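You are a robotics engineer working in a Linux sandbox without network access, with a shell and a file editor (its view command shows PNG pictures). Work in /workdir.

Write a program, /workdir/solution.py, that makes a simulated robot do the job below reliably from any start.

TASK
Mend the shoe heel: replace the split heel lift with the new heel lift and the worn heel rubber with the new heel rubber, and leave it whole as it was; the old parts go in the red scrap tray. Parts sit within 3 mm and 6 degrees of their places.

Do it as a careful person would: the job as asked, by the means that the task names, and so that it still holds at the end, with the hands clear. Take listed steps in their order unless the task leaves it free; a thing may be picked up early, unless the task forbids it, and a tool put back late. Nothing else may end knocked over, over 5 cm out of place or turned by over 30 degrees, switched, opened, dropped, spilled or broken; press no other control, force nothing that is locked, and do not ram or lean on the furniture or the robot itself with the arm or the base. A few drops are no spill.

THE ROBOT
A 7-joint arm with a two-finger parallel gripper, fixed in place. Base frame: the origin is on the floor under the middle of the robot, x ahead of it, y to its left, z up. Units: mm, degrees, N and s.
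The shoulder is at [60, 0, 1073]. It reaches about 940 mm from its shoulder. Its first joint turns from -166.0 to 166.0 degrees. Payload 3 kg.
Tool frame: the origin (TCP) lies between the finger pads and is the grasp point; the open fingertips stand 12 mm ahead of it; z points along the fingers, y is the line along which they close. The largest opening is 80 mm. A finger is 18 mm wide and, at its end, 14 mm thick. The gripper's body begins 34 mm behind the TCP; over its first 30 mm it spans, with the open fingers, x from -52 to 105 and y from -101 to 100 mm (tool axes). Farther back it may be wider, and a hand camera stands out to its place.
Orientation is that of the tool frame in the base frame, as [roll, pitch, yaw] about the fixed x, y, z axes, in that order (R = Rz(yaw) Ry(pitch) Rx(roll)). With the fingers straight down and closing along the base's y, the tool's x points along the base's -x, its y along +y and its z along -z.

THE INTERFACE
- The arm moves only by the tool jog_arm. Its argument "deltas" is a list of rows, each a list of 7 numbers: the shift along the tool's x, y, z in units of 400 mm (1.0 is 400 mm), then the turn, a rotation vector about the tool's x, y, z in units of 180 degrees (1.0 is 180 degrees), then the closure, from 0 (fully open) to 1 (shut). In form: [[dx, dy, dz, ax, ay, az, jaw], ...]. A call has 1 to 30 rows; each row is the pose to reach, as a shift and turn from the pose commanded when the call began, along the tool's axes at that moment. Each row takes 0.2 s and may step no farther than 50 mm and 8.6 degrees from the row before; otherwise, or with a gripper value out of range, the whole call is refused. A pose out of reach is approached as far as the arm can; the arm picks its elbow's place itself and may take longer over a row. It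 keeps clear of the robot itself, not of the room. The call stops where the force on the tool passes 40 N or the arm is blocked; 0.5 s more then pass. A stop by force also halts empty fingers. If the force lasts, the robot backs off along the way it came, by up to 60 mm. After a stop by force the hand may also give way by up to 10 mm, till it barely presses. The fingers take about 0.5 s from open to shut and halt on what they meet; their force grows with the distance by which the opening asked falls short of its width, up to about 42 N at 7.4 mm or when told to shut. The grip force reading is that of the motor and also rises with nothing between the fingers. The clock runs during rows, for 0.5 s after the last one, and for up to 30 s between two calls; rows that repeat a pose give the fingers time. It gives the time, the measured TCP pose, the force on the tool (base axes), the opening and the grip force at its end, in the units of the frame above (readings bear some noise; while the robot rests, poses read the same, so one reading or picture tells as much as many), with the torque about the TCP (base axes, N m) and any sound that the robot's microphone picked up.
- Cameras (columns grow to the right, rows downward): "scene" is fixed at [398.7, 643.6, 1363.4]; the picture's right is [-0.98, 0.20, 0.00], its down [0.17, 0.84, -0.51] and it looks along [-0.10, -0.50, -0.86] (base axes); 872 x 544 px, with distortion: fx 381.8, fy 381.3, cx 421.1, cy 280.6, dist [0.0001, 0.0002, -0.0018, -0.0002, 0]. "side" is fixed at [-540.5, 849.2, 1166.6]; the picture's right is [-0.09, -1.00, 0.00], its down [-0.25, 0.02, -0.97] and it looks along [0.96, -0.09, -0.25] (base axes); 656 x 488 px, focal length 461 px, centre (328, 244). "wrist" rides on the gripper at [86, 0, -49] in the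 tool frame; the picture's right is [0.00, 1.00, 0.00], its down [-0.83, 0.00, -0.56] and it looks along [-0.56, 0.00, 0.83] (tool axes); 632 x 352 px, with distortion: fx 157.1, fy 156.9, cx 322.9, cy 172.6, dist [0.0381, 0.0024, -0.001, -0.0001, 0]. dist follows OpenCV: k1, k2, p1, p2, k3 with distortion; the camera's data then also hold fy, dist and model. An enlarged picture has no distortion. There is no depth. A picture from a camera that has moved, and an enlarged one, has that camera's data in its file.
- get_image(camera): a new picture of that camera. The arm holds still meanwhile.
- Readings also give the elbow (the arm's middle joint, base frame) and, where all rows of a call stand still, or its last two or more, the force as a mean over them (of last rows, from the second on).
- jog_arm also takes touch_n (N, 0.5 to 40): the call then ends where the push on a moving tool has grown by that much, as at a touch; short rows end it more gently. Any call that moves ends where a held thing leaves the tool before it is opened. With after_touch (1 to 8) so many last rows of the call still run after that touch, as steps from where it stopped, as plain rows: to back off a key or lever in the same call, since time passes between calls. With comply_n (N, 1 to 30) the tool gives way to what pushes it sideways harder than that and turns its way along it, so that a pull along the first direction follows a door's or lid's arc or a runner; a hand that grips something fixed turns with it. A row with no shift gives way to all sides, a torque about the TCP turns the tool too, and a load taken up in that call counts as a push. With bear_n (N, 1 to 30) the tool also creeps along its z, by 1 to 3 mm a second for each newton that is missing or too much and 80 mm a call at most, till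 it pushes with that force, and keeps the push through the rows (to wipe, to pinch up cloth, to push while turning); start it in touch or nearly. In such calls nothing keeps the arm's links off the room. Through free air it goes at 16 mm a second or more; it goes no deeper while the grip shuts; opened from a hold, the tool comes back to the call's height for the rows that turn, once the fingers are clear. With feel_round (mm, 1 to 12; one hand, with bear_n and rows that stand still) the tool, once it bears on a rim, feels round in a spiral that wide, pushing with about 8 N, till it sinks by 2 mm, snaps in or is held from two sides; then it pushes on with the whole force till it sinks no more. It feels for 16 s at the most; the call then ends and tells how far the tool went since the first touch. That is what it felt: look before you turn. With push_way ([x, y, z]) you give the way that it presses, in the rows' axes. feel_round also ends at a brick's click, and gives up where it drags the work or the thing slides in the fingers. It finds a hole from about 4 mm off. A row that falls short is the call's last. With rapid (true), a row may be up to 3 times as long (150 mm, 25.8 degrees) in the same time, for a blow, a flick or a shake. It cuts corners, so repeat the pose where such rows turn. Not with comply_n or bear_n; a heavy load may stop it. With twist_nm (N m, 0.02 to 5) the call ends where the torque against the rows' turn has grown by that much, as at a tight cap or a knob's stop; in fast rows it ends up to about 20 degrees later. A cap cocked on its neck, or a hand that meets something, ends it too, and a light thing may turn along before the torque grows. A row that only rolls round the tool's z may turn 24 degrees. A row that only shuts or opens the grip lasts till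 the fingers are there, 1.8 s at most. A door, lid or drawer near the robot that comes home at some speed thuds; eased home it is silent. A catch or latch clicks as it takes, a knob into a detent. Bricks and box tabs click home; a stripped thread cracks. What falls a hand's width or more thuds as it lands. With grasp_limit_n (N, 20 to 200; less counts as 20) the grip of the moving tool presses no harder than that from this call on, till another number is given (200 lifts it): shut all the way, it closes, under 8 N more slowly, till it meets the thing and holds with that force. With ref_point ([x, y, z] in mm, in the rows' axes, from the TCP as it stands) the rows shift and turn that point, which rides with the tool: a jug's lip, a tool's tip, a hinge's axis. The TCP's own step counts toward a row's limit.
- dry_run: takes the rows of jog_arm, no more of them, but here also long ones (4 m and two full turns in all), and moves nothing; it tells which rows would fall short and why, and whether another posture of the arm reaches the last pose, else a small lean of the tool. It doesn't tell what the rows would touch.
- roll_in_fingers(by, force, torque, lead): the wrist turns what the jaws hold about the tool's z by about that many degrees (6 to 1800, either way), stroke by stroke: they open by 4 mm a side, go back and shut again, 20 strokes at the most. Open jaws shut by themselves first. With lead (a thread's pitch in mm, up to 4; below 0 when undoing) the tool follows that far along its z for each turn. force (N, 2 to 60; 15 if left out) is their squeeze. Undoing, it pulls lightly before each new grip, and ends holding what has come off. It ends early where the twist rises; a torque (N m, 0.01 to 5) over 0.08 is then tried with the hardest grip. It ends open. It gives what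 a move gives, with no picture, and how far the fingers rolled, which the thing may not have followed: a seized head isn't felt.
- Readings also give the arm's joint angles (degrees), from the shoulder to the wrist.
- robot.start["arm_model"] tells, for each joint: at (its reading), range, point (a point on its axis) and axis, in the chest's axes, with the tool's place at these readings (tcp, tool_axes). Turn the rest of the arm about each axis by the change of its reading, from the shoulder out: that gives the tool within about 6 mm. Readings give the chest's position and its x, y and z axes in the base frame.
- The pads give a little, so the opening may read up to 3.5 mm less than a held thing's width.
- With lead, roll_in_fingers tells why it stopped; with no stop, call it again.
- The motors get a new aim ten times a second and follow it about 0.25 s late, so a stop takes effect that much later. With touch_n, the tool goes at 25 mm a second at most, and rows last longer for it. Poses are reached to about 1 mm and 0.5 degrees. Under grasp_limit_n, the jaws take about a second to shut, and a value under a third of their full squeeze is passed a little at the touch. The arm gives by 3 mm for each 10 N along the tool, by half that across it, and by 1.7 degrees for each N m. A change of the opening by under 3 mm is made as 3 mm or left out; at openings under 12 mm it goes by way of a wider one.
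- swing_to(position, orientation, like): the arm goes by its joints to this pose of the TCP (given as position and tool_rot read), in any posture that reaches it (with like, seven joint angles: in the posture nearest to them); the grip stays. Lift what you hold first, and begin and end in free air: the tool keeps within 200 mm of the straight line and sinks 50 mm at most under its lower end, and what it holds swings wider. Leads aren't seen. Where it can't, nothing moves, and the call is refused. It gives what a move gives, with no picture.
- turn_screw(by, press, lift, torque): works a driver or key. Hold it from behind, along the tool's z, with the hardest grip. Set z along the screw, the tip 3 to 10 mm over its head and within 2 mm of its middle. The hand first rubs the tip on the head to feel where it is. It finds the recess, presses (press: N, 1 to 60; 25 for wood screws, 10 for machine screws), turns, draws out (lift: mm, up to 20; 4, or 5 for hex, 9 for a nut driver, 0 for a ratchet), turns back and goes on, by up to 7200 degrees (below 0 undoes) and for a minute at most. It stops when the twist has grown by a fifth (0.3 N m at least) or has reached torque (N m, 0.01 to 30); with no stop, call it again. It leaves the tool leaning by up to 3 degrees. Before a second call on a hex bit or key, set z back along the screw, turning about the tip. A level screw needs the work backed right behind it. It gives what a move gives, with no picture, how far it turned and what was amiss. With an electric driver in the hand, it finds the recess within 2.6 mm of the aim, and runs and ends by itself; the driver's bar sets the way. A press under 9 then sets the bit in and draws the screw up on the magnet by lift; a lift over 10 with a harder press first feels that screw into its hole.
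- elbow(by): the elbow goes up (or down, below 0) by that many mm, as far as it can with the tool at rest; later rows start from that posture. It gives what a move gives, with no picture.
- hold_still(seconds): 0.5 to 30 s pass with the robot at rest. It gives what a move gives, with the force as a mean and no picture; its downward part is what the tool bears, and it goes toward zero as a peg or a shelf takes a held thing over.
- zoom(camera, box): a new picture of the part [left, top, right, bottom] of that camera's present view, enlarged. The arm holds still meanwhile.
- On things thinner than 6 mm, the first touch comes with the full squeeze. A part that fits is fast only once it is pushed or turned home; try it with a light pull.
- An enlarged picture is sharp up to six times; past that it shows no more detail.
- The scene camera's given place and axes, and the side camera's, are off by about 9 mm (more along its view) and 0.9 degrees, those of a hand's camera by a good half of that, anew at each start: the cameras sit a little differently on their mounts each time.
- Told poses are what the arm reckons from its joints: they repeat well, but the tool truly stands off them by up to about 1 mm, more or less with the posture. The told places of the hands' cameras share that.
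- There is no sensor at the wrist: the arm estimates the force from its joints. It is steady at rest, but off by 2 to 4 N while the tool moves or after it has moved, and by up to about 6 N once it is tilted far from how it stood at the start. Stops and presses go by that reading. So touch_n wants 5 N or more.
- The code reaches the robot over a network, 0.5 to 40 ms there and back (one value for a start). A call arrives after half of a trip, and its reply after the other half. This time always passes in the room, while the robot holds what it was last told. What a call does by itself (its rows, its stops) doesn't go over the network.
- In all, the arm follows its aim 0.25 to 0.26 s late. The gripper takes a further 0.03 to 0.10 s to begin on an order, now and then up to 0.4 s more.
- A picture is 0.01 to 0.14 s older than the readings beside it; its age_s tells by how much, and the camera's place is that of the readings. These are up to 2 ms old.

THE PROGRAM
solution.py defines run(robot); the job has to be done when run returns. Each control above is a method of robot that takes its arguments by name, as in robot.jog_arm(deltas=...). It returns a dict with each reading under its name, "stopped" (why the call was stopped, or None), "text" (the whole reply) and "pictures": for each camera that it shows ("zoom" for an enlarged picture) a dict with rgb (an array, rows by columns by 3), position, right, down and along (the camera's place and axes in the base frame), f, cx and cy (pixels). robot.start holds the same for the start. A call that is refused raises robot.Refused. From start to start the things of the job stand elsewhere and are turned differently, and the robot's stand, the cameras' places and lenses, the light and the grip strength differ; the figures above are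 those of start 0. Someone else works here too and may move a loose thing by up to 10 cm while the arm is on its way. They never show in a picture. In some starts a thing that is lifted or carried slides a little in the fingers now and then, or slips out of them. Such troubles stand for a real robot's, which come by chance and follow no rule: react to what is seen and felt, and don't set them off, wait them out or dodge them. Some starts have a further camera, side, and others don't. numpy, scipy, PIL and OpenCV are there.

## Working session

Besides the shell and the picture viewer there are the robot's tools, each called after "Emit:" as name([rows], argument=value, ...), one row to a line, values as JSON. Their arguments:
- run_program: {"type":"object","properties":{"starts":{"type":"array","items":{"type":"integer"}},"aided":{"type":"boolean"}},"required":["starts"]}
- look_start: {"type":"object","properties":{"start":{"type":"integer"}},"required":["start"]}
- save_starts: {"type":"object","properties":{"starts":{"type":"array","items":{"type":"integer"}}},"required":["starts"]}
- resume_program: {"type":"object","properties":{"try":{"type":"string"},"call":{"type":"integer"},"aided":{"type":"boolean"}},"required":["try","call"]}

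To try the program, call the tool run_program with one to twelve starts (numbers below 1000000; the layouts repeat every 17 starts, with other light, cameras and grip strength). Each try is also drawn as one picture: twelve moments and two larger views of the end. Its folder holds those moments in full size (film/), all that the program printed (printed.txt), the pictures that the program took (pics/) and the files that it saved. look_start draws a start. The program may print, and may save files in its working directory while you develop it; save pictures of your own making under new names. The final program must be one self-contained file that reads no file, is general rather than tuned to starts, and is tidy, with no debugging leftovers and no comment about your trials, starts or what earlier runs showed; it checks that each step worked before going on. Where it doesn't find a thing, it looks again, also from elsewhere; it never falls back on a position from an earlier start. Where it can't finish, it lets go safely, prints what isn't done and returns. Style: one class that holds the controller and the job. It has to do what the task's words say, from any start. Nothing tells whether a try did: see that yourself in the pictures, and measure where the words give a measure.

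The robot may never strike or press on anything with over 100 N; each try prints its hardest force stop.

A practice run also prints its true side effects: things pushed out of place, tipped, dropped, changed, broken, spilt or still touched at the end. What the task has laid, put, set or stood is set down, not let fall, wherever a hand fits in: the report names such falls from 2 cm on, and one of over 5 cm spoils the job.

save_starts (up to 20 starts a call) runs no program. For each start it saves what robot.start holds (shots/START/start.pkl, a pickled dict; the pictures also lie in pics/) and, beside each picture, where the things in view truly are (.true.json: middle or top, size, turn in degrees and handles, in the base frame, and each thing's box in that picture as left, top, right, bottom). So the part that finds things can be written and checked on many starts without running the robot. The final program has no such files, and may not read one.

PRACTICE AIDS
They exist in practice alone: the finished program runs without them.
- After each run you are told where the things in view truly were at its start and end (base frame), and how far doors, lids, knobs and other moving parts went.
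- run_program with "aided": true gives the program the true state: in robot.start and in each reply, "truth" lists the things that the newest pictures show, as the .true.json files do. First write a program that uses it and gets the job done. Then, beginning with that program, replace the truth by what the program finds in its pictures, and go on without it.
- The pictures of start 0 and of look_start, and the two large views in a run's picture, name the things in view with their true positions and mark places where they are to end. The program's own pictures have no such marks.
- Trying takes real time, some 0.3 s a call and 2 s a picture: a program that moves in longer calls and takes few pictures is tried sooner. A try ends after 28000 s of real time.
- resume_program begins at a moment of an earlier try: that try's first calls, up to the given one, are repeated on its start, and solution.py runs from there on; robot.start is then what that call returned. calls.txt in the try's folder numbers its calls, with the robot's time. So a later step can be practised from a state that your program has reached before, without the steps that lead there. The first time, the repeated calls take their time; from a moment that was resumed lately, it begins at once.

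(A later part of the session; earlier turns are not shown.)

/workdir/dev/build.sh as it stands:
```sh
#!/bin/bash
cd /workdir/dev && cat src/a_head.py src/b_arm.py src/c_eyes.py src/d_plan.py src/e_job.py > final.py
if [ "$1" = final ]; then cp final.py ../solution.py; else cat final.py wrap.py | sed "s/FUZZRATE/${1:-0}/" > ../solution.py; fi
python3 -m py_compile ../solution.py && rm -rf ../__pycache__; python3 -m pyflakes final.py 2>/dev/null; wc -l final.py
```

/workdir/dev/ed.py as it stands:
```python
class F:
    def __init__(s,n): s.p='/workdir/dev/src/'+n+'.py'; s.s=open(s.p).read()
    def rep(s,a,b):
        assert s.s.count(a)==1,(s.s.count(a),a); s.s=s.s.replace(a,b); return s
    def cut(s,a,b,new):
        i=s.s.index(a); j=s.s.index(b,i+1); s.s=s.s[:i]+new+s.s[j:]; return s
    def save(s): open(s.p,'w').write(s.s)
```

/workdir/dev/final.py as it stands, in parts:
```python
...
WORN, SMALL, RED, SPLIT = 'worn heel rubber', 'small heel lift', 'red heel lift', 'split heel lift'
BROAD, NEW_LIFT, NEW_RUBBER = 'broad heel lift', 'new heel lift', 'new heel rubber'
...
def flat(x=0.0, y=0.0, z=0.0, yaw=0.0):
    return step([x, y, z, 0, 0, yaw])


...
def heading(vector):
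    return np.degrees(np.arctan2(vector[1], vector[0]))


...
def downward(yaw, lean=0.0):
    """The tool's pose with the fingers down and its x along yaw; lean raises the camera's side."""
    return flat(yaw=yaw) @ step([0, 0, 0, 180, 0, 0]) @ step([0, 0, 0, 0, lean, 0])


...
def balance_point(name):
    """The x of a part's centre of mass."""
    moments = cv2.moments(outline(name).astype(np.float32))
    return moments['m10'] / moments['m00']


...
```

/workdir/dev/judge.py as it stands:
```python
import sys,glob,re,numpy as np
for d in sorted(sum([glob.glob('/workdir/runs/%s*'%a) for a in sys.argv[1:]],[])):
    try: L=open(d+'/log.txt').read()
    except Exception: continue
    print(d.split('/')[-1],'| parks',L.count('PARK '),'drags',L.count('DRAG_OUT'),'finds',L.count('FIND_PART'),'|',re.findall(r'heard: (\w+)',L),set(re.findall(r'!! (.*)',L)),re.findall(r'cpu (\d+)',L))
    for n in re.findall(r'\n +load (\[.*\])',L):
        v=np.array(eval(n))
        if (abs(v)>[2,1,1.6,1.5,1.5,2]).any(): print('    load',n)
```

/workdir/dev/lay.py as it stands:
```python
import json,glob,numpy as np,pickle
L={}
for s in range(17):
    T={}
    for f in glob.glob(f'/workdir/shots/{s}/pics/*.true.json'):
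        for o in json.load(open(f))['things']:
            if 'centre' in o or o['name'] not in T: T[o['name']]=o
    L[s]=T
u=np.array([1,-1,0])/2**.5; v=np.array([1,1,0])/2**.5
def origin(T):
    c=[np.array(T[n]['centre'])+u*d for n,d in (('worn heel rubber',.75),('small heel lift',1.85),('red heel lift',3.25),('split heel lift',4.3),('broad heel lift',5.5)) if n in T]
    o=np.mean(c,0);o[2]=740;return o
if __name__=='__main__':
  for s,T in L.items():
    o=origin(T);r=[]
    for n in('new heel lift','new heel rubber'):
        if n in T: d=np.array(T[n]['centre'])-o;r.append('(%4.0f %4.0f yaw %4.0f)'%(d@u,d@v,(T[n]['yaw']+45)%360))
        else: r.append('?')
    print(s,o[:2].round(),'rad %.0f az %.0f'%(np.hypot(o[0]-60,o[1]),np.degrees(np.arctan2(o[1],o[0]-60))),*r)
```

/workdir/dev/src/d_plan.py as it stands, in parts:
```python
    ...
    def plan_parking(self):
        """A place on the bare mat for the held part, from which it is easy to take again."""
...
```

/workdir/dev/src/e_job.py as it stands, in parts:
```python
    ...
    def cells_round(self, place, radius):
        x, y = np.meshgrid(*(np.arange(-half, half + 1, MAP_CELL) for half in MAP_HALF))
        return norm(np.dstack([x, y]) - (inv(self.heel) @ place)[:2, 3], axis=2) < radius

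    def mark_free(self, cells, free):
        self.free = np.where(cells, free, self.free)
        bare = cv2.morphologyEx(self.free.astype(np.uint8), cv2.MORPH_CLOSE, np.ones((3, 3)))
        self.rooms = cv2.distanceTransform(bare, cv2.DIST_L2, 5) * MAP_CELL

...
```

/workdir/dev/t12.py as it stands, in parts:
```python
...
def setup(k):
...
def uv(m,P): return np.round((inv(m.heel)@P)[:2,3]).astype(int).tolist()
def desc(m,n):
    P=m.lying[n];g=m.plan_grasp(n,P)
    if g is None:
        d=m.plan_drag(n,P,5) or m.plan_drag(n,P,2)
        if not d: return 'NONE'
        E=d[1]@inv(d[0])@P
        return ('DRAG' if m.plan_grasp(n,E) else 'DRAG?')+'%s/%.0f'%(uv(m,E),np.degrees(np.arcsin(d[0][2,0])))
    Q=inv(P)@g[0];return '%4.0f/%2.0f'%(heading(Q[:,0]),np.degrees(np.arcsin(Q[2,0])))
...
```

```bash
cd /workdir/dev; cat > /tmp/e2.py <<'EOF'
import sys; sys.path.insert(0,'/workdir/dev')
from ed import F
F('d_plan').rep("""            turn, across = flat(yaw=side + skew), side % 180 == 0
""","""            turn, across = flat(yaw=side + skew), side % 180 == 0
            if across and abs(skew) > 6 and shift * turn[0, 0] < 0:
                continue  # Askew, the pads would meet the round end.
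""").save()
EOF
python3 /tmp/e2.py; ./build.sh 0; cat t12.py; (OMP_NUM_THREADS=1 timeout 550 python3 t12.py 0 > /tmp/t12_0.txt 2>&1 & OMP_NUM_THREADS=1 timeout 550 python3 t12.py 1 > /tmp/t12_1.txt 2>&1; wait); tail -30 /tmp/t12_0.txt /tmp/t12_1.txt
```

```text
1234 final.py
import pickle,time,sys
exec(open('/workdir/dev/final.py').read())
from lay import L,origin
V0={1:108,2:100,3:126,5:136,6:112,7:82,9:136,14:122,15:132}
def setup(k):
    class R: pass
    r=R();r.start=pickle.load(open(f'../shots/{k}/start.pkl','rb'));m=HeelMender(r);T=L[k]
    m.heel=flat(*origin(T),-45);m.tray=m.heel@flat(306,-35);v0=V0.get(k,105)
    m.leaflet=m.heel@step([0,v0,0,-LEAFLET_LEAN,0,0])
    m.free=np.zeros((141,241),bool);x,y=np.meshgrid(*(np.arange(-h,h+1,4) for h in MAP_HALF))
    m.mark_free(True,(x>-365)&(x<405)&(y>-168)&(y<np.where(abs(x)<215,min(132,v0),132))&~((x>-40)&(x<210)&(abs(y)<45))&~((x>251)&(x<361)&(abs(y+35)<85)))
    for n in (NEW_LIFT,NEW_RUBBER):
        o=T[n];m.lying[n]=flat(*o['centre'][:2],740,o['yaw'])@flat((PARTS[n][0]-FRONT)/2);m.mark_free(m.cells_round(m.lying[n],30),False)
    m.stack=[BROAD,SPLIT,RED,SMALL];return m,v0
def uv(m,P): return np.round((inv(m.heel)@P)[:2,3]).astype(int).tolist()
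def desc(m,n):
    P=m.lying[n];g=m.plan_grasp(n,P)
    if g is None:
        d=m.plan_drag(n,P,5) or m.plan_drag(n,P,2)
        if not d: return 'NONE'
        E=d[1]@inv(d[0])@P
        return ('DRAG' if m.plan_grasp(n,E) else 'DRAG?')+'%s/%.0f'%(uv(m,E),np.degrees(np.arcsin(d[0][2,0])))
    Q=inv(P)@g[0];return '%4.0f/%2.0f'%(heading(Q[:,0]),np.degrees(np.arcsin(Q[2,0])))
if __name__=='__main__':
  rng=np.random.default_rng(0)
  for k in range(int(sys.argv[1]),17,2):
    t=time.time();m,v0=setup(k);out=[]
    for n in (SMALL,RED):
        m.held=n;m.load=inv(flat(balance_point(n),0,13.5)@downward(0));m.width=50;m.lying[n]=m.plan_parking();m.held=None;out.append(uv(m,m.lying[n]))
    m.stack=[BROAD];out.append(desc(m,NEW_LIFT));m.stack=[BROAD,NEW_LIFT];out.append(desc(m,NEW_RUBBER));bad=[];nd=nq=0
    for i in range(24):
        n=(NEW_LIFT,NEW_RUBBER,RED,SMALL)[i%4];P0=m.lying[n]
        while 1:
            P=pose(flat(yaw=rng.uniform(0,360))[:3,0]*rng.uniform(50,100))@P0@flat(yaw=rng.uniform(-20,20));u,v=uv(m,P)
            if -150<v<140 and m.clearance([P],np.insert(rim(outline(n),4)[0],2,3,axis=1),m.obstacles(n))>3: break
        m.stack=[BROAD,NEW_LIFT,RED,SMALL][:(1,4,2,3)[i%4]];m.lying[n]=P;d=desc(m,n);nd+=d.startswith('DRAG');m.lying[n]=P0
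        if d=='NONE' or '?' in d: bad.append((uv(m,P),d))
    print(k,'v0 %.0f'%v0,*out,'drags',nd,bad,'%.0fs'%(time.time()-t),flush=True)tail: option used in invalid context -- 3
```

Emit:
run_program(starts=[10,12,4], aided=true)

```text
start 10: the program ran to its end; ended at 378 s after 227 calls; force stops 0; side effects: none; picture: runs/013_start10/film.png
truly, at the start (base frame, mm): broad heel lift middle [375.0, 463.0, 820.0], turned -45.0 degrees; new heel lift middle [196.0, 601.0, 744.0], turned 167.0 degrees; red heel lift middle [377.0, 461.0, 836.0], turned -45.0 degrees; small heel lift middle [378.0, 461.0, 844.0], turned -45.0 degrees; new heel rubber middle [252.0, 519.0, 744.0], turned 33.0 degrees; split heel lift middle [376.0, 462.0, 828.0], turned -45.0 degrees; worn heel rubber middle [379.0, 460.0, 853.0], turned -45.0 degrees; red scrap tray top [571.0, 218.0, 744.0], turned -45.0 degrees; red scrap tray middle [571.0, 218.0, 754.0], turned -45.0 degrees
truly, at the end (base frame, mm): broad heel lift middle [376.0, 463.0, 820.0], turned -45.0 degrees; new heel lift middle [376.0, 462.0, 828.0], turned -45.0 degrees; red heel lift middle [377.0, 461.0, 836.0], turned -45.0 degrees; small heel lift middle [378.0, 460.0, 844.0], turned -45.0 degrees; new heel rubber middle [379.0, 460.0, 853.0], turned -45.0 degrees; split heel lift middle [592.0, 244.0, 748.0], turned 0.0 degrees; worn heel rubber middle [548.0, 193.0, 748.0], turned -89.0 degrees; red scrap tray top [571.0, 218.0, 744.0], turned -45.0 degrees; heel leaflet middle [579.0, 538.0, 873.0], turned -50.0 degrees; red scrap tray middle [571.0, 218.0, 754.0], turned -45.0 degrees
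The heel is mended and the old parts are in the tray.

start 12: the program ran to its end; ended at 426 s after 254 calls; force stops 0; side effects: none; picture: runs/013_start12/film.png
truly, at the start (base frame, mm): broad heel lift middle [270.0, 569.0, 820.0], turned -45.0 degrees; new heel lift middle [131.0, 659.0, 744.0], turned -88.0 degrees; red heel lift middle [271.0, 567.0, 836.0], turned -45.0 degrees; small heel lift middle [272.0, 567.0, 844.0], turned -45.0 degrees; new heel rubber middle [142.0, 539.0, 744.0], turned -102.0 degrees; split heel lift middle [270.0, 568.0, 828.0], turned -45.0 degrees; worn heel rubber middle [273.0, 566.0, 853.0], turned -45.0 degrees; red scrap tray top [465.0, 324.0, 744.0], turned -45.0 degrees
truly, at the end (base frame, mm): broad heel lift middle [270.0, 569.0, 820.0], turned -45.0 degrees; new heel lift middle [271.0, 568.0, 828.0], turned -45.0 degrees; red heel lift middle [271.0, 567.0, 836.0], turned -45.0 degrees; small heel lift middle [272.0, 566.0, 844.0], turned -45.0 degrees; new heel rubber middle [273.0, 566.0, 853.0], turned -45.0 degrees; split heel lift middle [484.0, 345.0, 748.0], turned 0.0 degrees; worn heel rubber middle [441.0, 302.0, 748.0], turned -90.0 degrees; red scrap tray top [465.0, 324.0, 744.0], turned -45.0 degrees; heel leaflet middle [477.0, 630.0, 873.0], turned -38.0 degrees; red scrap tray middle [465.0, 324.0, 754.0], turned -45.0 degrees
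Trouble: the red heel lift is not in the fingers.
Trouble: the new heel rubber does not go down to its seat.
The heel is mended and the old parts are in the tray.

start 4: the program ran to its end; ended at 371 s after 226 calls; force stops 0; side effects: none; picture: runs/013_start4/film.png
truly, at the start (base frame, mm): broad heel lift middle [376.0, 534.0, 820.0], turned -45.0 degrees; new heel lift middle [225.0, 547.0, 744.0], turned -49.0 degrees; red heel lift middle [377.0, 532.0, 836.0], turned -45.0 degrees; small heel lift middle [378.0, 531.0, 844.0], turned -45.0 degrees; new heel rubber middle [315.0, 610.0, 744.0], turned -109.0 degrees; split heel lift middle [376.0, 533.0, 828.0], turned -45.0 degrees; worn heel rubber middle [379.0, 530.0, 853.0], turned -45.0 degrees; red scrap tray top [571.0, 288.0, 744.0], turned -45.0 degrees
truly, at the end (base frame, mm): broad heel lift middle [376.0, 534.0, 820.0], turned -45.0 degrees; new heel lift middle [377.0, 533.0, 828.0], turned -45.0 degrees; red heel lift middle [378.0, 532.0, 836.0], turned -45.0 degrees; small heel lift middle [378.0, 531.0, 844.0], turned -45.0 degrees; new heel rubber middle [379.0, 530.0, 853.0], turned -45.0 degrees; split heel lift middle [590.0, 312.0, 748.0], turned 0.0 degrees; worn heel rubber middle [547.0, 266.0, 748.0], turned -89.0 degrees; heel leaflet middle [505.0, 685.0, 873.0], turned -42.0 degrees; red scrap tray middle [572.0, 287.0, 754.0], turned -45.0 degrees
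The heel is mended and the old parts are in the tray.
```

```bash
cd /workdir/dev; cat /tmp/t12_0.txt /tmp/t12_1.txt; python3 judge.py 013; grep -n "PUT_ON new heel rubber" ../runs/013_start12/log.txt; awk '/PUT_ON new heel rubber/{f=1} f' ../runs/013_start12/log.txt | grep -v "^ *spot" | cut -c1-200 | head -90
```

```text
0 v0 105 [15, -115] [-150, -10]   -0/ 0   -0/ 0 drags 7 [] 19s
2 v0 100 [-195, -10] [-270, -85]   90/ 0   -0/12 drags 3 [] 12s
4 v0 105 [-210, 5] [-225, -100]    0/ 0  -90/ 0 drags 1 [] 9s
6 v0 112 [-165, -70] [-270, -70]    0/ 0   -0/ 0 drags 2 [] 12s
8 v0 105 [-90, -100] [-300, -100]   18/ 0   -0/ 0 drags 13 [] 52s
10 v0 105 [-285, 65] [0, -115]    0/ 0    0/ 0 drags 5 [] 30s
12 v0 105 [-270, 5] [-255, -100]    0/ 0  -12/ 0 drags 4 [] 18s
14 v0 122 [-180, 5] [-270, -55]    0/ 0 DRAG[-163, 64]/0 drags 3 [] 14s
16 v0 105 [-135, 5] [-300, -100]    0/ 0    6/ 0 drags 5 [] 27s
1 v0 108 [-180, -85] [-240, 5]  -18/ 0   -6/ 0 drags 8 [] 21s
3 v0 126 [-210, 20] [-225, -85] DRAG[177, -116]/0   90/ 0 drags 1 [] 11s
5 v0 136 [-105, -70] [-195, -10]   90/ 0 NONE drags 9 [([67, 80], 'NONE'), ([57, 84], 'NONE'), ([53, 96], 'NONE')] 40s
7 v0 82 [0, -115] [-210, -40]   -0/ 0  -90/ 0 drags 11 [] 30s
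9 v0 136 [-180, 5] [-270, -55] DRAG[-170, 74]/0   -0/ 0 drags 0 [] 6s
11 v0 105 [-75, -100] [-240, 5] DRAG[-204, 73]/-12  180/ 0 drags 2 [] 20s
13 v0 105 [-135, -70] [-240, -40] -108/ 0   90/ 0 drags 7 [] 24s
15 v0 132 [-105, -70] [-180, 65]   -0/ 0 DRAG[-94, 96]/0 drags 3 [([-14, 84], 'DRAG?[-114, 84]/-12')] 23s
013_start10 | parks 3 drags 0 finds 0 | ['pop', 'snap'] set() ['35']
    load [-2.4, -1.4, -2.4, 0.6, 2.1, -0.6]
    load [1.5, -0.1, -3.3, -0.1, -1.7, 0.1]
    load [0.8, -0.1, -4.6, 0.0, -2.7, -0.0]
    load [2.0, -0.7, 1.4, -0.5, -0.9, 5.9]
    load [2.0, -0.7, 1.4, -0.6, -0.9, 5.9]
    load [0.8, -0.1, -3.4, 0.1, -2.5, -0.0]
013_start12 | parks 3 drags 0 finds 1 | ['pop', 'snap'] {'the red heel lift is not in the fingers', 'the new heel rubber does not go down to its seat'} ['38']
    load [2.4, -0.9, 2.1, 0.3, -2.1, 11.7]
    load [2.3, -0.9, 2.0, 0.3, -2.1, 11.8]
    load [0.8, 0.4, -3.5, 0.2, -1.4, 0.0]
013_start4 | parks 3 drags 0 finds 0 | ['pop', 'snap'] set() ['34']
    load [-0.9, 0.2, -1.8, -0.4, -0.5, 0.1]
    load [8.3, 0.7, -0.2, -0.9, 8.4, -5.5]
    load [8.0, 0.6, -0.5, -1.0, 8.8, -5.5]
349: PUT_ON new heel rubber
381: PUT_ON new heel rubber
 PUT_ON new heel rubber
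    #208 t347 n3 (-41.4 -0.2 165.1 y0.3 p-0.1 r0.1) F [0.8, -1.8, -0.2] w 62.6 g 0.2 
  fit_edges v48 pin_edges (-0.0 0.0 0.0 y-0.0 p0.0 r0.0) -> [(0.1 0.3 -0.0 y-0.0 p0.0 r-0.0) 0.92] 0.0s
  PICK_UP new heel rubber
   plan_grasp new heel rubber (-120.0 -70.0 0.0 y-0.0 p0.0 r0.0) -> [(-118.4 -70.0 13.2 y-0.0 p0.0 r0.0) 64.60] 0.1s
     #210 t348 n3 (-41.4 -0.2 165.1 y0.3 p-0.1 r0.1) F [0.8, -1.8, -0.2] w 62.6 g 0.1 
     #211 t350 n6 (-119.5 -69.1 83.3 y-0.2 p-0.1 r0.1) F [0.4, -3.0, 0.3] w 62.6 g 0.1 
     #213 t353 n12 t=10.0 (-121.1 -69.1 25.2 y-0.2 p-0.1 r0.1) F [1.2, -0.9, -1.0] w 62.6 g 0.1 
     #214 t355 n7 t=10.0 (-121.4 -68.8 12.6 y-0.3 p0.2 r-0.2) F [0.6, -0.8, 2.0] w 62.6 g 0.5 
     #215 t357 n3 (-121.5 -68.9 12.8 y-0.3 p0.2 r-0.2) F [0.5, -0.7, 1.5] w 44.4 g 35.6 
     #216 t359 n6 (-121.0 -69.8 54.9 y-0.3 p0.2 r-0.2) F [0.8, -1.1, -0.4] w 44.4 g 35.9 
   CHECK_LOAD 
      truth new rubber (-122.9 -70.0 47.0 y-0.1 p0.0 r0.0)tilt1
    fit v50 new heel rubber (-121.7 -70.9 42.4 y-0.2 p0.2 r-0.1) -> [(-122.2 -69.7 42.5 y-0.3 p0.2 r0.6) 0.79] 0.0s
    load [0.2, 0.4, 0.8, 0.5, 0.0, 0.1]
    #218 t362 n13 (0.9 -0.2 153.8 y-0.2 p0.3 r0.4) F [-1.1, -2.1, -1.6] w 44.4 g 35.5 
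    #219 t364 n7 (1.8 0.1 136.5 y-0.2 p-0.2 r0.5) F [-1.3, -1.7, -0.4] w 46.2 g 36.3 
  CHECK_LOAD 
     truth new rubber (-0.4 -0.3 129.0 y-0.1 p0.0 r0.0)
   fit v51 new heel rubber (0.4 -0.2 124.0 y-0.1 p-0.2 r-0.1) -> [(0.3 -0.2 123.9 y-0.1 p-0.2 r-0.1) 0.81] 0.0s
   load [0.1, 0.4, 0.7, 0.5, 0.1, 0.1]
    #221 t365 n2 (1.6 -0.0 131.8 y0.3 p0.3 r0.4) F [-1.0, 0.7, 1.2] w 46.5 g 36.2 
    #222 t366 n2 (0.6 -0.3 127.4 y-0.2 p0.3 r0.4) F [1.3, -1.1, 0.4] w 46.2 g 35.5 
    #223 t368 n7 t=10.0 (1.0 0.6 126.9 y-0.1 p-0.5 r0.6) F [0.2, -0.9, 2.8] w 45.8 g 36.0 stopped in row 7: touch
    #224 t385 n5 b=12 f=2.5 p=[0.008726535498373933, -0.0104713853827939, 0.9999070945174657] (1.8 0.4 126.3 y-0.5 p-1.3 r-0.1) F [-6.6, 4.3, 4.1] w 45.8 g 35.7 the tool went since the first touch: [0
    #225 t387 n5 (5.7 0.9 141.8 y0.4 p-0.7 r0.3) F [0.1, -1.0, -1.7] w 45.8 g 36.1 
  !! the new heel rubber does not go down to its seat
 !! the new heel rubber does not go down to its seat
BACK_OFF 
   #226 t388 n3 (1.6 0.8 169.9 y0.3 p-0.6 r0.8) F [-0.1, -1.2, -1.6] w 45.8 g 36.0 
REFIT new heel rubber
 PUT_ON new heel rubber
    #227 t389 n4 (-41.5 -0.3 165.0 y-0.0 p-0.1 r0.2) F [-1.3, -0.6, 0.0] w 45.8 g 36.2 
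    truth new rubber (-44.3 -0.2 153.0 y-0.1 p0.0 r0.0)tilt1
  fit_edges v52 pin_edges (-0.0 0.0 0.0 y-0.0 p0.0 r0.0) -> [(-0.1 0.3 -0.0 y-0.1 p0.0 r-0.0) 0.93] 0.0s
    #229 t391 n4 (1.0 -0.1 154.2 y-0.0 p0.1 r0.5) F [-0.4, -0.5, -0.5] w 45.8 g 36.2 
    #230 t392 n7 (1.6 -0.1 136.5 y-0.0 p0.1 r0.6) F [-0.8, -0.9, 0.3] w 45.8 g 35.7 
  CHECK_LOAD 
     truth new rubber (-0.4 -0.3 124.0 y-0.1 p0.0 r0.0)tilt1
   fit v53 new heel rubber (0.2 -0.1 124.0 y0.1 p-0.0 r-0.1) -> [(-3.7 -0.4 119.9 y0.8 p0.7 r-1.2) 0.28] 0.0s
   load [0.8, 0.4, -3.5, 0.2, -1.4, 0.0]
    #232 t393 n1 (0.7 -0.4 136.5 y-0.0 p-1.0 r0.3) F [0.7, -1.1, -0.3] w 45.8 g 36.9 
    #233 t395 n3 (1.3 0.5 131.8 y-0.0 p-1.5 r0.4) F [-0.8, -1.3, -2.0] w 45.8 g 35.8 
    #234 t397 n8 t=10.0 (0.9 0.5 126.2 y-0.0 p-1.5 r-0.1) F [-1.5, -1.5, 4.8] w 45.8 g 35.9 
    #235 t398 n2 t=12.0 (0.9 0.3 126.0 y-0.0 p-1.6 r-0.2) F [-1.2, -1.1, 10.2] w 45.8 g 36.5 
    #236 t399 n3 (0.9 0.3 126.2 y-0.0 p-1.6 r-0.1) F [-0.4, -1.0, 0.5] w 59.8 g 0.0 
    #237 t401 n3 (0.8 -0.4 147.3 y-0.0 p-1.5 r0.4) F [-0.2, -2.8, -1.3] w 59.8 g 0.0 
   #238 t402 n4 (-41.4 -0.5 164.1 y-0.1 p0.2 r0.1) F [0.1, -1.9, -1.3] w 59.8 g 0.0 
   truth new rubber (-1.1 0.4 114.0 y-0.1 p0.0 r0.0)
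 uppermost v54 [small heel lift new heel rubber] -> [new heel rubber (-0.3 0.5 109.3 y-0.1 p0.1 r0.0)] 0.1s
PRESS_HOME 
 FEEL_TOP 0 4
    #240 t404 n3 (-41.3 -0.5 164.1 y-0.1 p0.2 r0.1) F [0.2, -1.9, -1.4] w 0.0 g 28.0 
    #241 t405 n5 (0.7 -0.3 137.2 y-0.1 p0.2 r0.1) F [-0.1, -2.5, -0.4] w 0.0 g 27.6 
    #242 t407 n7 t=9 (0.1 -0.3 130.9 y-0.1 p0.2 r0.1) F [1.7, -2.7, 1.1] w 0.0 g 28.3 stopped in row 5: touch
    #243 t407 n1 (0.2 -0.1 135.6 y-0.1 p-0.3 r-0.2) F [-0.8, -2.7, -1.6] w 0.0 g 28.1 
    #244 t410 n19 t=9 (0.0 -0.0 131.0 y-0.1 p-0.2 r-0.2) F [-0.6, -1.7, 2.0] w 0.0 g 28.2 stopped in row 9: touch
   #245 t412 n11 b=30 (0.1 -0.3 129.5 y-0.1 p-0.1 r-0.2) F [-5.0, -16.2, 30.1] w 0.0 g 28.4 heard: snap
   #246 t414 n5 (-0.1 0.2 161.4 y-0.2 p-0.2 r-0.2) F [-0.1, -2.4, -3.0] w 0.0 g 28.2 
   #247 t416 n3 (-0.1 0.3 161.5 y-0.2 p-0.2 r-0.2) F [-0.2, -2.3, -2.9] w 79.8 g 0.0 
SCRAP worn heel rubber
   #248 t419 n13 (247.1 -35.3 130.3 y0.2 p0.0 r0.2) F [1.0, -2.9, 0.2] w 79.8 g 0.1 
   truth new rubber (-1.1 0.4 113.0 y-0.1 p0.0 r0.0)
 matches v55 tray [[55.0, -85.0], [55. -> [[1.32 (301.6 -36.0 28.0 y-0.0 p0.0 r0.0)]] 0.1s
 matches v55 tray [[55.0, -85.0], [55. -> [[1.30 (299.2 -36.0 28.0 y-0.0 p0.0 r0.0)]] 0.1s
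SCRAP split heel lift
   #250 t420 n3 (244.7 -34.8 130.5 y0.2 p0.0 r0.2) F [2.3, -1.4, 0.5] w 79.8 g 0.1 
 matches v56 tray [[55.0, -85.0], [55. -> [[1.25 (307.2 -36.0 28.0 y-0.0 p0.0 r0.0)]] 0.1s
 matches v56 tray [[55.0, -85.0], [55. -> [[1.16 (297.6 -36.0 28.0 y1.0 p0.0 r0.0)]] 0.1s
REFIT new heel rubber
   #252 t424 n14 (-42.4 0.2 165.8 y0.2 p0.0 r0.2) F [-0.6, -3.0, -2.0] w 79.8 g 0.0 
 uppermost v57 [small heel lift new heel rubber] -> [new heel rubber (-0.3 0.1 108.3 y0.1 p0.2 r0.0)] 0.1s
  #254 t426 n4 (-41.6 -0.5 245.5 y0.2 p0.0 r0.2) F [-0.9, -1.4, -1.3] w 79.8 g 0.0 
cpu 38.554102442
```

```bash
cd /workdir/dev; cat > t16.py <<'EOF'
import sys; sys.argv=['x','0']
src=open('t12.py').read().split("if __name__")[0]; exec(src)
for k in range(17):
    m,v0=setup(k)
    o=[k,v0,'lift',uv(m,m.lying[NEW_LIFT]),round(heading((inv(m.heel)@m.lying[NEW_LIFT])[:,0])),'rub',uv(m,m.lying[NEW_RUBBER]),round(heading((inv(m.heel)@m.lying[NEW_RUBBER])[:,0]))]
    for n in (SMALL,RED):
        m.held=n;m.load=inv(flat(balance_point(n),0,13.5)@downward(0));m.width=50;m.lying[n]=m.plan_parking();m.held=None
    m.stack=[BROAD];o.append(desc(m,NEW_LIFT));m.stack=[BROAD,NEW_LIFT];m.mark_free(m.cells_round(m.lying.pop(NEW_LIFT),45),True);o.append(desc(m,NEW_RUBBER))
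    print(*o,flush=True)
EOF
python3 t16.py; grep -n "new heel rubber" ../runs/010_start5/log.txt | grep -v "spot\|fit" | cut -c1-200
```

```text
0 105 lift [-196, -109] 96 rub [-91, -74] -114   -0/ 0   -0/ 0
1 108 lift [-125, 5] -21 rub [-49, -87] -144  -18/ 0   -6/ 0
2 100 lift [-81, -121] 149 rub [-86, -33] -29   90/ 0    6/12
3 126 lift [81, -91] -42 rub [-120, -34] 130 DRAG[177, -116]/0   90/ 0
4 105 lift [-117, -97] -4 rub [-102, 10] -64    0/ 0  -90/ 0
5 136 lift [-134, 74] 153 rub [-15, 73] 125   90/ 0 DRAG[-111, 47]/0
6 112 lift [-55, -104] -140 rub [-229, 27] -119    0/ 0   -0/ 0
7 82 lift [-279, -107] -74 rub [-128, -70] -49   -0/ 0  -90/ 0
8 105 lift [-110, 18] 15 rub [-216, -38] -44   18/ 0   -0/ 0
9 136 lift [-74, 48] 33 rub [-171, -128] 96 DRAG[-170, 74]/0   -0/ 0
10 105 lift [-233, -32] -148 rub [-132, -47] 78    0/ 0   -6/ 0
11 105 lift [-135, 33] -21 rub [-185, -104] 171 DRAG[-204, 73]/-12  180/ 0
12 105 lift [-164, -37] -43 rub [-74, -112] -57    0/ 0  -12/ 0
13 105 lift [-104, 45] 45 rub [-44, -126] 133 -108/ 0   90/ 0
14 122 lift [-171, -106] -68 rub [-66, 38] 121    0/ 0 DRAG[-116, -48]/0
15 132 lift [-236, -41] 122 rub [-78, 38] -113   -0/ 0 DRAG[-165, -12]/0
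16 105 lift [-213, -55] 10 rub [-36, -118] 21    0/ 0    6/ 0
233:MAKE_HANDY new heel rubber
234: PARK new heel rubber
235:  PICK_UP new heel rubber
236:   plan_grasp new heel rubber (-14.6 75.2 -0.0 y125.5 p-0.0 r-0.0) -> None 0.3s
237:   DRAG_OUT new heel rubber
238:    plan_drag new heel rubber (-14.6 75.2 -0.0 y125.5 p-0.0 r-0.0) -> [(-69.8 87.5 21.0 y-94.5 p0.0 r-0.0) (-149.8 87.2 21.0 y-94.5 p0.0 r-0.0)] 1.4s
245:  FIND_PART new heel rubber
249:  PICK_UP new heel rubber
250:   plan_grasp new heel rubber (-94.3 72.6 0.0 y126.5 p-0.0 r0.0) -> [(-97.6 73.5 13.2 y-71.5 p0.0 r0.0) 72.33] 0.2s
343:REFIT new heel rubber
344: PUT_ON new heel rubber
345:  PICK_UP new heel rubber
346:   plan_grasp new heel rubber (-255.0 -100.0 0.0 y-45.0 p0.0 r0.0) -> [(-253.6 -101.4 13.2 y-45.0 p0.0 r0.0) 64.60] 0.1s
350:  PICK_UP new heel rubber
351:   plan_grasp new heel rubber (-251.8 -103.2 -0.1 y-45.9 p0.2 r0.0) -> [(-250.5 -104.6 13.1 y-45.9 p0.2 r-0.0) 64.60] 0.1s
380: uppermost v53 [small heel lift new heel rubber] -> [new heel rubber (-0.8 -0.1 109.0 y-0.1 p0.1 r-0.0)] 0.2s
402:REFIT new heel rubber
404: uppermost v56 [small heel lift new heel rubber] -> [new heel rubber (-0.3 -0.1 107.8 y-0.4 p0.2 r-0.0)] 0.2s
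```

View /workdir/runs/013_start10/film.png

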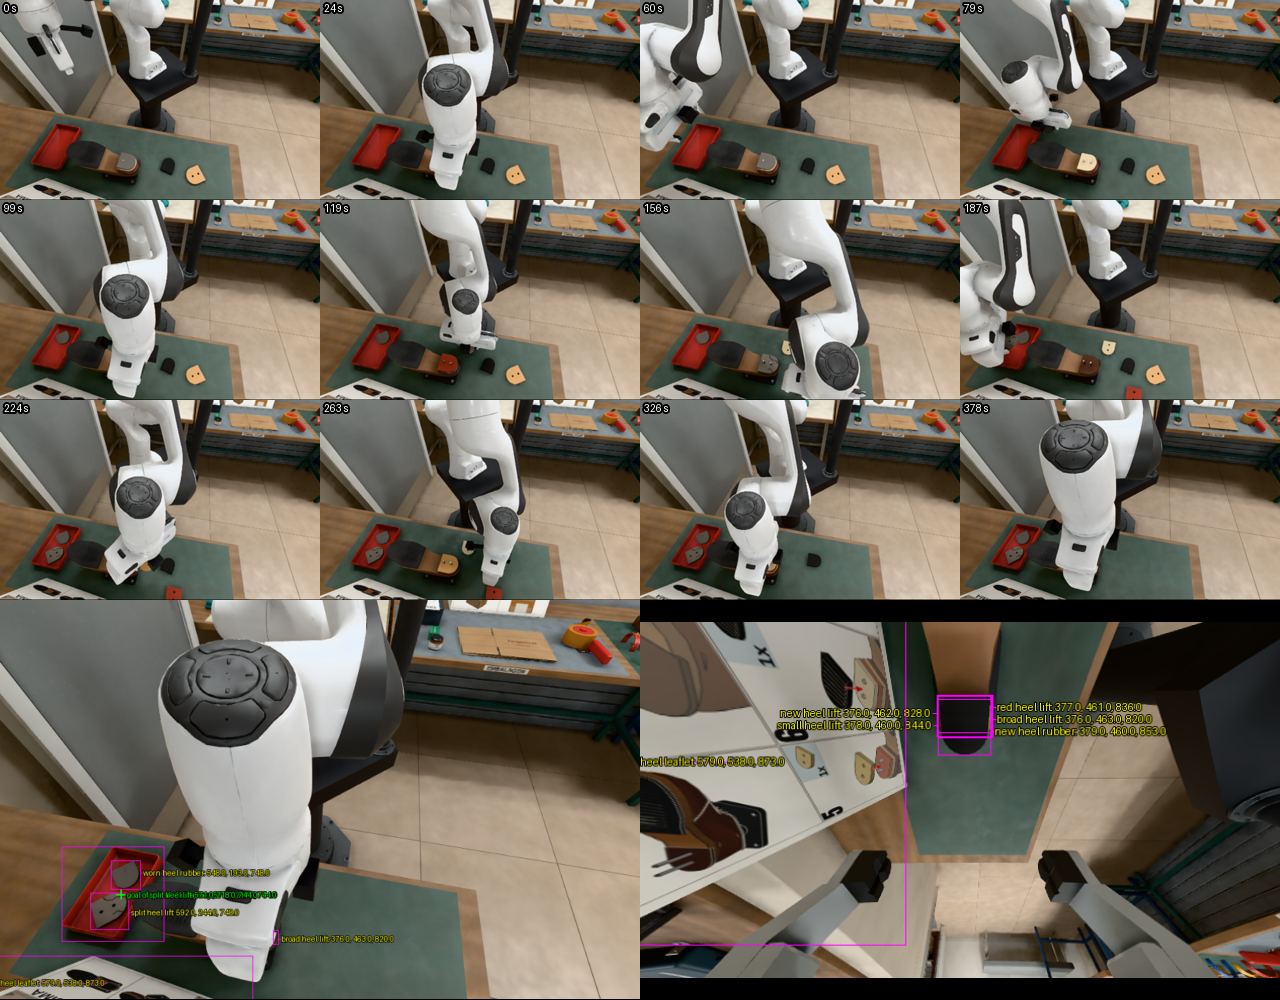

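```bash
cd /workdir/dev; grep -v "^ *spot v.* y.*p[1-5-][0-9][0-9]*\.[0-9] r.*->" ../runs/013_start10/log.txt | sed -n 1,130p | cut -c1-170; ./build.sh 0.006
```

```text
FIND_HEEL 
   truth broad lift (375.0 463.0 820.0 y-45.0 p-0.0 r0.0) new lift (196.0 601.0 744.0 y167.0 p0.0 r0.0) red lift (377.0 461.0 836.0 y-45.0 p-0.0 r0.0) small lift (378.0 4
   #3 t2 n8 (377.8 308.4 1034.3 y-135.8 p0.1 r-0.0) F [-0.4, -1.3, -1.3] w 80.0 g 0.0 
   truth heel leaflet (579.0 538.0 873.0 y-50.0 p-0.0 r0.0)
 spot v1 worn heel rubber (392.7 321.7 852.3 y-136.0 p0.0 r0.0) -> [(371.7 447.3 855.6 y-45.1 p0.2 r-0.2) 0.90] 5.4s
   #5 t10 n7 (385.6 460.8 1034.3 y-135.9 p0.1 r-0.1) F [0.3, -0.5, 0.0] w 80.0 g 0.1 
 spot v2 worn heel rubber (371.7 447.3 855.6 y-45.1 p0.2 r-0.2) -> [(371.7 447.4 856.5 y-44.9 p0.2 r-0.3) 0.90] 0.1s
CALIBRATE 
   #7 t12 n5 (0.4 -0.2 189.6 y-90.2 p-0.1 r0.0) F [0.1, -0.8, 0.3] w 80.0 g 0.0 
 spot v3 worn heel rubber (0.0 0.0 108.0 y0.0 p0.0 r0.0) -> [(0.1 0.4 107.6 y0.1 p-0.1 r0.1) 0.96] 0.2s
   #9 t14 n9 (-28.5 28.9 175.3 y-45.2 p0.1 r-0.0) F [-0.7, -2.0, 0.9] w 80.0 g 0.1 
 spot v4 worn heel rubber (0.0 0.0 108.0 y0.0 p0.0 r0.0) -> [(8.5 6.7 108.0 y0.1 p0.1 r-0.1) 0.96] 0.1s
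   #11 t18 n15 (0.2 0.2 169.9 y45.0 p0.1 r-0.1) F [-0.3, 0.8, -0.4] w 80.0 g 0.1 
 spot v5 worn heel rubber (0.0 0.0 108.0 y0.0 p0.0 r0.0) -> [(4.0 24.7 107.8 y0.1 p0.2 r-0.1) 0.99] 0.2s
   #13 t20 n9 (0.0 0.2 164.6 y0.0 p0.0 r-0.1) F [-0.2, -0.2, 0.2] w 80.0 g 0.0 
 spot v6 worn heel rubber (0.0 0.0 108.0 y0.0 p0.0 r0.0) -> [(10.0 16.6 107.6 y0.1 p0.0 r-0.1) 0.98] 0.1s
   #15 t22 n4 (-45.4 -0.1 165.0 y0.0 p0.0 r-0.1) F [1.2, -2.2, 1.8] w 80.0 g 0.0 
 spot v7 worn heel rubber (0.0 0.0 108.0 y0.0 p0.0 r0.0) -> [(10.9 16.2 109.2 y-0.0 p0.3 r0.3) 0.83] 0.2s
 FEEL_TOP 17 25
    #17 t24 n3 (-42.4 -13.5 169.2 y0.0 p0.0 r-0.1) F [1.2, -2.1, 1.7] w 0.0 g 26.7 
    #18 t25 n7 (17.4 -0.6 159.5 y0.1 p-0.0 r-0.1) F [-1.6, 0.5, -0.3] w 0.0 g 27.0 
    #19 t29 n20 t=9 (17.1 -0.0 125.3 y0.0 p0.0 r-0.1) F [0.2, 0.4, 1.2] w 0.0 g 26.5 stopped in row 13: touch
    #20 t29 n1 (17.1 -0.4 130.3 y0.0 p0.0 r-0.1) F [0.1, -1.6, -1.9] w 0.0 g 26.1 
    #21 t31 n20 t=9 (17.1 -0.1 125.5 y0.0 p0.0 r-0.1) F [0.2, -0.3, 1.7] w 0.0 g 26.8 stopped in row 7: touch
   #22 t33 n4 (16.7 -0.4 164.1 y0.1 p0.1 r0.3) F [-0.2, -0.9, -0.7] w 0.0 g 27.1 
   #23 t34 n3 (16.6 -0.3 164.2 y0.1 p0.1 r0.3) F [-0.6, -1.1, -2.0] w 80.0 g 0.1 
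heel [379.14, 458.89, 740.15] -44.9439454088708 mount [-12.5, 3.5, 8.5] [-0.26, -0.16, 0.01] mat [-0.2, -1.41, 4.37]
SURVEY 
   #24 t37 n10 (250.0 -19.8 269.8 y-0.3 p0.0 r0.2) F [-0.3, -0.4, 0.3] w 80.0 g 0.0 
   #26 t39 n7 (90.0 0.1 270.1 y-0.3 p0.0 r0.2) F [0.5, -1.4, 0.9] w 80.0 g 0.0 
   #28 t42 n14 (-100.1 -20.1 270.5 y-90.0 p0.1 r-0.1) F [1.7, -2.5, 0.7] w 80.0 g 0.0 
 matches v8 leaflet [[215.0, -10.0], [21 -> [[1.06 (70.0 112.0 0.0 y-5.0 p0.0 r0.0)]] 0.6s
 matches v9 leaflet [[215.0, -10.0], [21 -> [[0.94 (14.0 118.0 0.0 y-5.0 p0.0 r0.0)]] 0.5s
 matches v10 leaflet [[215.0, -10.0], [21 -> [[0.78 (80.0 114.0 0.0 y-4.0 p0.0 r0.0)]] 0.5s
 matches v8 tray [[55.0, -85.0], [55. -> [[1.82 (304.0 -32.0 28.0 y-0.0 p0.0 r0.0)]] 0.3s
 matches v8 tray [[55.0, -85.0], [55. -> [[1.85 (305.2 -34.4 28.0 y-0.0 p0.0 r0.0)]] 0.1s
 spot v8 new heel lift (0.0 -0.0 0.0 y-0.0 p0.0 r0.0) -> [(-232.9 -30.5 -0.0 y-149.5 p0.0 r0.0) 0.77] 2.5s
 spot v9 new heel lift (0.0 -0.0 0.0 y-0.0 p0.0 r0.0) -> [(-232.6 -30.4 -0.0 y-148.9 p0.0 r-0.0) 0.79] 2.3s
 spot v10 new heel lift (0.0 -0.0 0.0 y-0.0 p0.0 r0.0) -> [(-232.9 -31.0 -0.0 y-147.8 p-0.0 r0.1) 0.61] 2.0s
 spot v8 new heel rubber (0.0 -0.0 0.0 y-0.0 p0.0 r0.0) -> [(-129.8 -46.8 -0.0 y29.3 p0.1 r-0.0) 0.68] 2.1s
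 spot v9 new heel rubber (0.0 -0.0 0.0 y-0.0 p0.0 r0.0) -> [(-131.8 -45.7 -0.0 y74.8 p0.0 r-0.0) 0.81] 1.8s
 spot v10 new heel rubber (0.0 -0.0 0.0 y-0.0 p0.0 r0.0) -> [(-131.6 -46.8 0.0 y78.1 p0.0 r-0.0) 0.89] 2.0s
SCRAP worn heel rubber
 FIND_TRAY 
    #30 t60 n15 (250.1 -34.8 199.1 y0.0 p-0.2 r-0.1) F [0.5, 1.3, 0.9] w 80.0 g 0.0 
  matches v11 tray [[55.0, -85.0], [55. -> [[1.84 (305.2 -34.4 28.0 y-0.0 p0.0 r0.0)]] 0.1s
  matches v11 tray [[55.0, -85.0], [55. -> [[1.82 (305.2 -35.6 28.0 y-0.0 p0.0 r0.0)]] 0.1s
 PULL_OFF worn heel rubber
    #32 t63 n11 (-42.1 -0.1 165.0 y0.0 p-0.2 r-0.1) F [0.3, -1.3, 0.9] w 80.0 g 0.1 
  uppermost v12 [small heel lift worn heel rubber] -> [worn heel rubber (-0.1 0.1 107.8 y0.0 p0.1 r-0.1)] 0.1s
    #34 t65 n3 (-42.0 0.0 164.9 y0.0 p-0.2 r-0.1) F [0.3, -1.3, 0.9] w 63.0 g 0.1 
    #35 t66 n2 (1.6 -0.1 165.4 y0.0 p-0.3 r-0.2) F [0.8, -0.3, 1.1] w 63.0 g 0.0 
    #36 t67 n3 (1.8 0.7 135.6 y0.0 p-0.1 r0.3) F [0.4, -0.1, 1.6] w 63.0 g 0.0 
    #37 t69 n7 t=10.0 (0.8 -0.0 122.5 y0.0 p0.2 r-0.0) F [-1.1, -1.6, 1.1] w 63.0 g 0.0 
    #38 t70 n3 (1.0 0.0 121.6 y0.0 p0.2 r-0.0) F [-0.3, -1.1, 1.5] w 46.3 g 35.9 
    #39 t72 n5 (1.2 -0.9 130.1 y0.0 p0.2 r-0.0) F [0.1, 0.2, -0.1] w 46.3 g 35.3 heard: pop
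    #40 t73 n4 (1.1 -0.2 146.4 y0.0 p0.2 r-0.0) F [-0.2, -0.5, -1.7] w 46.3 g 36.8 
   #41 t76 n15 (1.0 -120.2 145.9 y-90.0 p-0.1 r0.3) F [1.6, 0.2, -0.1] w 46.3 g 35.6 
   #42 t79 n9 (201.0 -120.4 62.0 y-90.2 p-0.1 r-0.1) F [-0.5, 1.5, -0.2] w 46.3 g 36.2 
 plan_scrapping  -> (305.2 -68.6 4.0 y-45.0 p0.0 r0.0) 0.4s
 SET_DOWN (305.2 -68.6 4.0 y-45.0 p0.0 r0.0) 6.00
    #43 t82 n11 (306.1 -69.7 60.5 y-44.9 p0.2 r-0.1) F [0.0, 1.0, 0.9] w 46.3 g 36.0 
  CHECK_LOAD 
     truth worn rubber (305.2 -68.2 50.9 y-45.1 p0.0 r0.0)
   fit v13 worn heel rubber (305.5 -68.7 46.3 y-44.9 p0.1 r0.0) -> [(305.6 -69.0 46.3 y-45.2 p0.1 r-0.2) 0.69] 0.0s
   spot v13 worn heel rubber (305.5 -68.7 46.3 y-44.9 p0.1 r0.0) -> [(302.6 -67.8 44.1 y-45.4 p-1.8 r0.7) 0.71] 0.3s
   load [-2.4, -1.4, -2.4, 0.6, 2.1, -0.6]
    #45 t85 n1 (308.5 -70.0 62.6 y-44.4 p2.1 r-0.0) F [-0.9, 0.6, -0.9] w 46.3 g 36.0 
    #46 t86 n6 t=10.0 (309.0 -70.3 33.8 y-44.4 p2.0 r-0.0) F [-0.7, 1.0, 0.4] w 46.3 g 36.1 
    #47 t89 n11 t=10.0 (308.3 -69.6 19.1 y-44.4 p2.0 r-0.0) F [0.5, -1.1, 1.3] w 46.3 g 35.8 
    #48 t90 n3 (308.3 -69.8 19.1 y-44.4 p2.0 r-0.0) F [0.5, -1.1, 1.5] w 52.2 g 0.1 
    #49 t92 n7 (308.3 -69.9 88.6 y-44.4 p2.0 r-0.0) F [1.3, -0.8, -0.9] w 52.2 g 0.0 
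   #50 t95 n9 (250.1 -35.6 130.2 y-0.3 p0.1 r-0.0) F [1.1, 0.0, -1.5] w 52.2 g 0.0 
   truth worn rubber (307.3 -68.9 7.9 y-44.1 p0.0 r0.0)
 matches v14 tray [[55.0, -85.0], [55. -> [[1.32 (309.2 -35.6 28.0 y-0.0 p0.0 r0.0)]] 0.1s
 matches v14 tray [[55.0, -85.0], [55. -> [[1.23 (297.2 -35.6 28.0 y-0.0 p0.0 r0.0)]] 0.1s
 spot v14 worn heel rubber (297.2 -35.6 4.0 y-0.0 p0.0 r0.0) -> [(308.0 -69.2 4.0 y-44.7 p-0.0 r-0.0) 0.79] 0.5s
PARK small heel lift
 PULL_OFF small heel lift
    #52 t99 n14 (-42.0 0.7 165.2 y-0.3 p0.1 r-0.0) F [-0.7, -0.9, 1.0] w 52.2 g 0.1 
  uppermost v15 [red heel lift small heel lift] -> [small heel lift (-0.4 0.2 99.7 y-0.0 p0.7 r0.0)] 0.1s
    #54 t100 n3 (-41.9 0.7 165.2 y-0.3 p0.1 r-0.0) F [-0.8, -1.0, 0.9] w 65.3 g 0.0 
    #55 t101 n2 (0.1 0.4 165.1 y-0.3 p0.1 r-0.0) F [-0.2, -0.1, -0.9] w 65.3 g 0.1 
    #56 t102 n4 (-0.2 0.7 127.6 y0.2 p0.1 r0.1) F [-0.4, -1.2, 0.6] w 65.3 g 0.0 
    #57 t104 n7 t=10.0 (0.0 0.0 113.4 y-0.4 p0.1 r-0.0) F [0.8, -0.4, 1.3] w 65.3 g 0.1 
    #58 t106 n3 (0.2 0.4 114.2 y-0.4 p0.1 r-0.0) F [-1.5, 0.2, 1.1] w 48.8 g 35.6 
    #59 t107 n4 (0.6 0.3 122.1 y-0.4 p0.1 r-0.0) F [0.5, -2.3, -1.8] w 48.8 g 36.2 
    #60 t108 n5 (0.7 -0.2 146.2 y0.0 p-0.2 r-0.0) F [-0.5, -1.3, -1.1] w 48.8 g 35.8 
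 plan_parking  -> (-45.0 -100.0 0.0 y-90.0 p0.0 r0.0) 0.4s
   #61 t112 n12 (-100.0 -100.4 85.1 y0.0 p-0.2 r-0.0) F [-0.5, -0.3, -0.5] w 48.8 g 36.2 
   truth small lift (-102.8 -99.6 74.9 y-0.1 p0.0 r0.0)
 SET_DOWN (-45.0 -100.0 0.0 y-90.0 p0.0 r0.0) 14
    #63 t116 n19 (-44.4 -100.8 56.4 y-90.2 p-0.1 r0.2) F [-0.2, -0.8, 0.8] w 48.8 g 36.0 
  CHECK_LOAD 
     truth small lift (-44.1 -97.6 45.9 y-90.1 p0.0 r0.0)
   fit v17 small heel lift (-44.5 -99.7 41.6 y-89.9 p-0.2 r-0.1) -> [(-44.4 -99.8 41.7 y-89.9 p-0.8 r-0.1) 0.78] 0.0s
   load [0.1, -0.2, -0.6, 0.1, 0.6, 0.3]
    #65 t117 n1 (-44.6 -100.5 56.4 y-90.2 p0.3 r0.1) F [-0.3, -0.4, 1.3] w 48.8 g 36.5 
    #66 t119 n6 t=10.0 (-44.8 -100.7 28.2 y-90.2 p0.3 r0.1) F [0.9, -1.1, 0.2] w 48.8 g 35.7 
    #67 t121 n11 t=10.0 (-44.7 -99.4 14.2 y-90.2 p0.6 r0.0) F [0.6, -0.9, 4.0] w 48.8 g 35.9 
    #68 t123 n3 (-45.2 -100.2 12.1 y-90.2 p0.7 r0.0) F [0.0, -0.8, 1.2] w 62.8 g 0.1 
    #69 t125 n8 (-44.7 -100.0 82.6 y-90.3 p0.6 r-0.0) F [-0.1, -1.9, -0.8] w 62.8 g 0.1 
PARK red heel lift
 PULL_OFF red heel lift
    #70 t130 n21 (-41.4 -0.2 164.9 y-0.3 p0.1 r-0.1) F [-0.9, -2.4, -0.1] w 62.8 g 0.1 
    truth small lift (-44.8 -96.9 3.9 y-90.1 p0.0 r0.0)
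  uppermost v18 [split heel lift red heel lift] -> [red heel lift (-0.7 -0.0 91.0 y-0.1 p1.2 r0.1)] 0.2s
    #72 t131 n3 (-41.8 0.7 164.6 y-0.3 p0.1 r-0.1) F [-1.4, -2.5, 0.4] w 68.8 g 0.1 
    #73 t132 n2 (-1.7 -0.1 165.6 y-0.3 p0.0 r-0.1) F [-0.6, -0.1, 0.9] w 68.8 g 0.1 
    #74 t134 n5 (-1.7 -0.4 119.5 y-0.3 p0.1 r-0.1) F [0.0, -1.7, 1.8] w 68.8 g 0.0 
    #75 t136 n7 t=10.0 (-1.0 0.3 106.1 y0.1 p0.1 r0.4) F [-0.2, 0.0, 1.8] w 68.8 g 0.0 
    #76 t137 n3 (-0.9 0.3 106.0 y0.1 p0.1 r0.4) F [-0.2, 0.2, 1.8] w 51.8 g 36.0 
    #77 t138 n4 (-0.9 0.1 114.0 y0.2 p0.1 r0.4) F [0.0, 0.0, -1.7] w 51.8 g 36.0 
    #78 t140 n7 (-1.1 -0.5 146.1 y-0.4 p-0.0 r-0.1) F [0.7, -2.1, -1.6] w 51.8 g 35.8 
 plan_parking  -> (-165.0 50.0 0.0 y-90.0 p0.0 r0.0) 0.5s
   #79 t144 n14 (-220.2 50.0 86.1 y0.0 p-0.3 r0.1) F [0.6, -1.3, 0.7] w 51.8 g 36.0 
   truth red lift (-222.9 50.4 75.9 y-0.1 p0.0 r0.0)tilt1
 SET_DOWN (-165.0 50.0 0.0 y-90.0 p0.0 r0.0) 14
    #81 t147 n14 (-165.0 50.7 56.6 y-89.6 p-0.1 r-0.1) F [-0.3, 0.6, -0.4] w 51.8 g 36.1 
  CHECK_LOAD 
     truth red lift (-164.9 53.2 45.9 y-90.1 p0.0 r0.0)
   fit v20 red heel lift (-165.0 50.7 42.4 y-89.8 p-0.2 r0.5) -> [(-164.9 50.2 42.1 y-89.9 p-0.2 r0.5) 0.82] 0.0s
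   load [0.1, -0.1, -0.7, 0.4, 0.2, -0.2]
    #83 t148 n1 (-165.0 50.7 56.6 y-89.6 p-0.1 r-0.1) F [-0.3, 0.6, -0.4] w 51.8 g 36.0 
    #84 t150 n6 t=10.0 (-164.9 50.9 28.6 y-90.1 p0.4 r-0.1) F [0.1, -0.6, 0.1] w 51.8 g 35.9 
    #85 t153 n11 t=10.0 (-164.7 50.8 14.1 y-89.5 p0.3 r-0.0) F [-0.4, -1.9, 3.0] w 51.8 g 35.5 
    #86 t154 n3 (-164.9 50.3 13.4 y-89.9 p0.3 r0.2) F [-0.6, -0.7, 0.0] w 65.8 g 0.0 
    #87 t156 n7 (-164.5 50.3 82.6 y-89.9 p0.3 r0.2) F [-0.3, -1.2, -0.3] w 65.8 g 0.0 
SCRAP split heel lift
 FIND_TRAY 
1234 final.py
```

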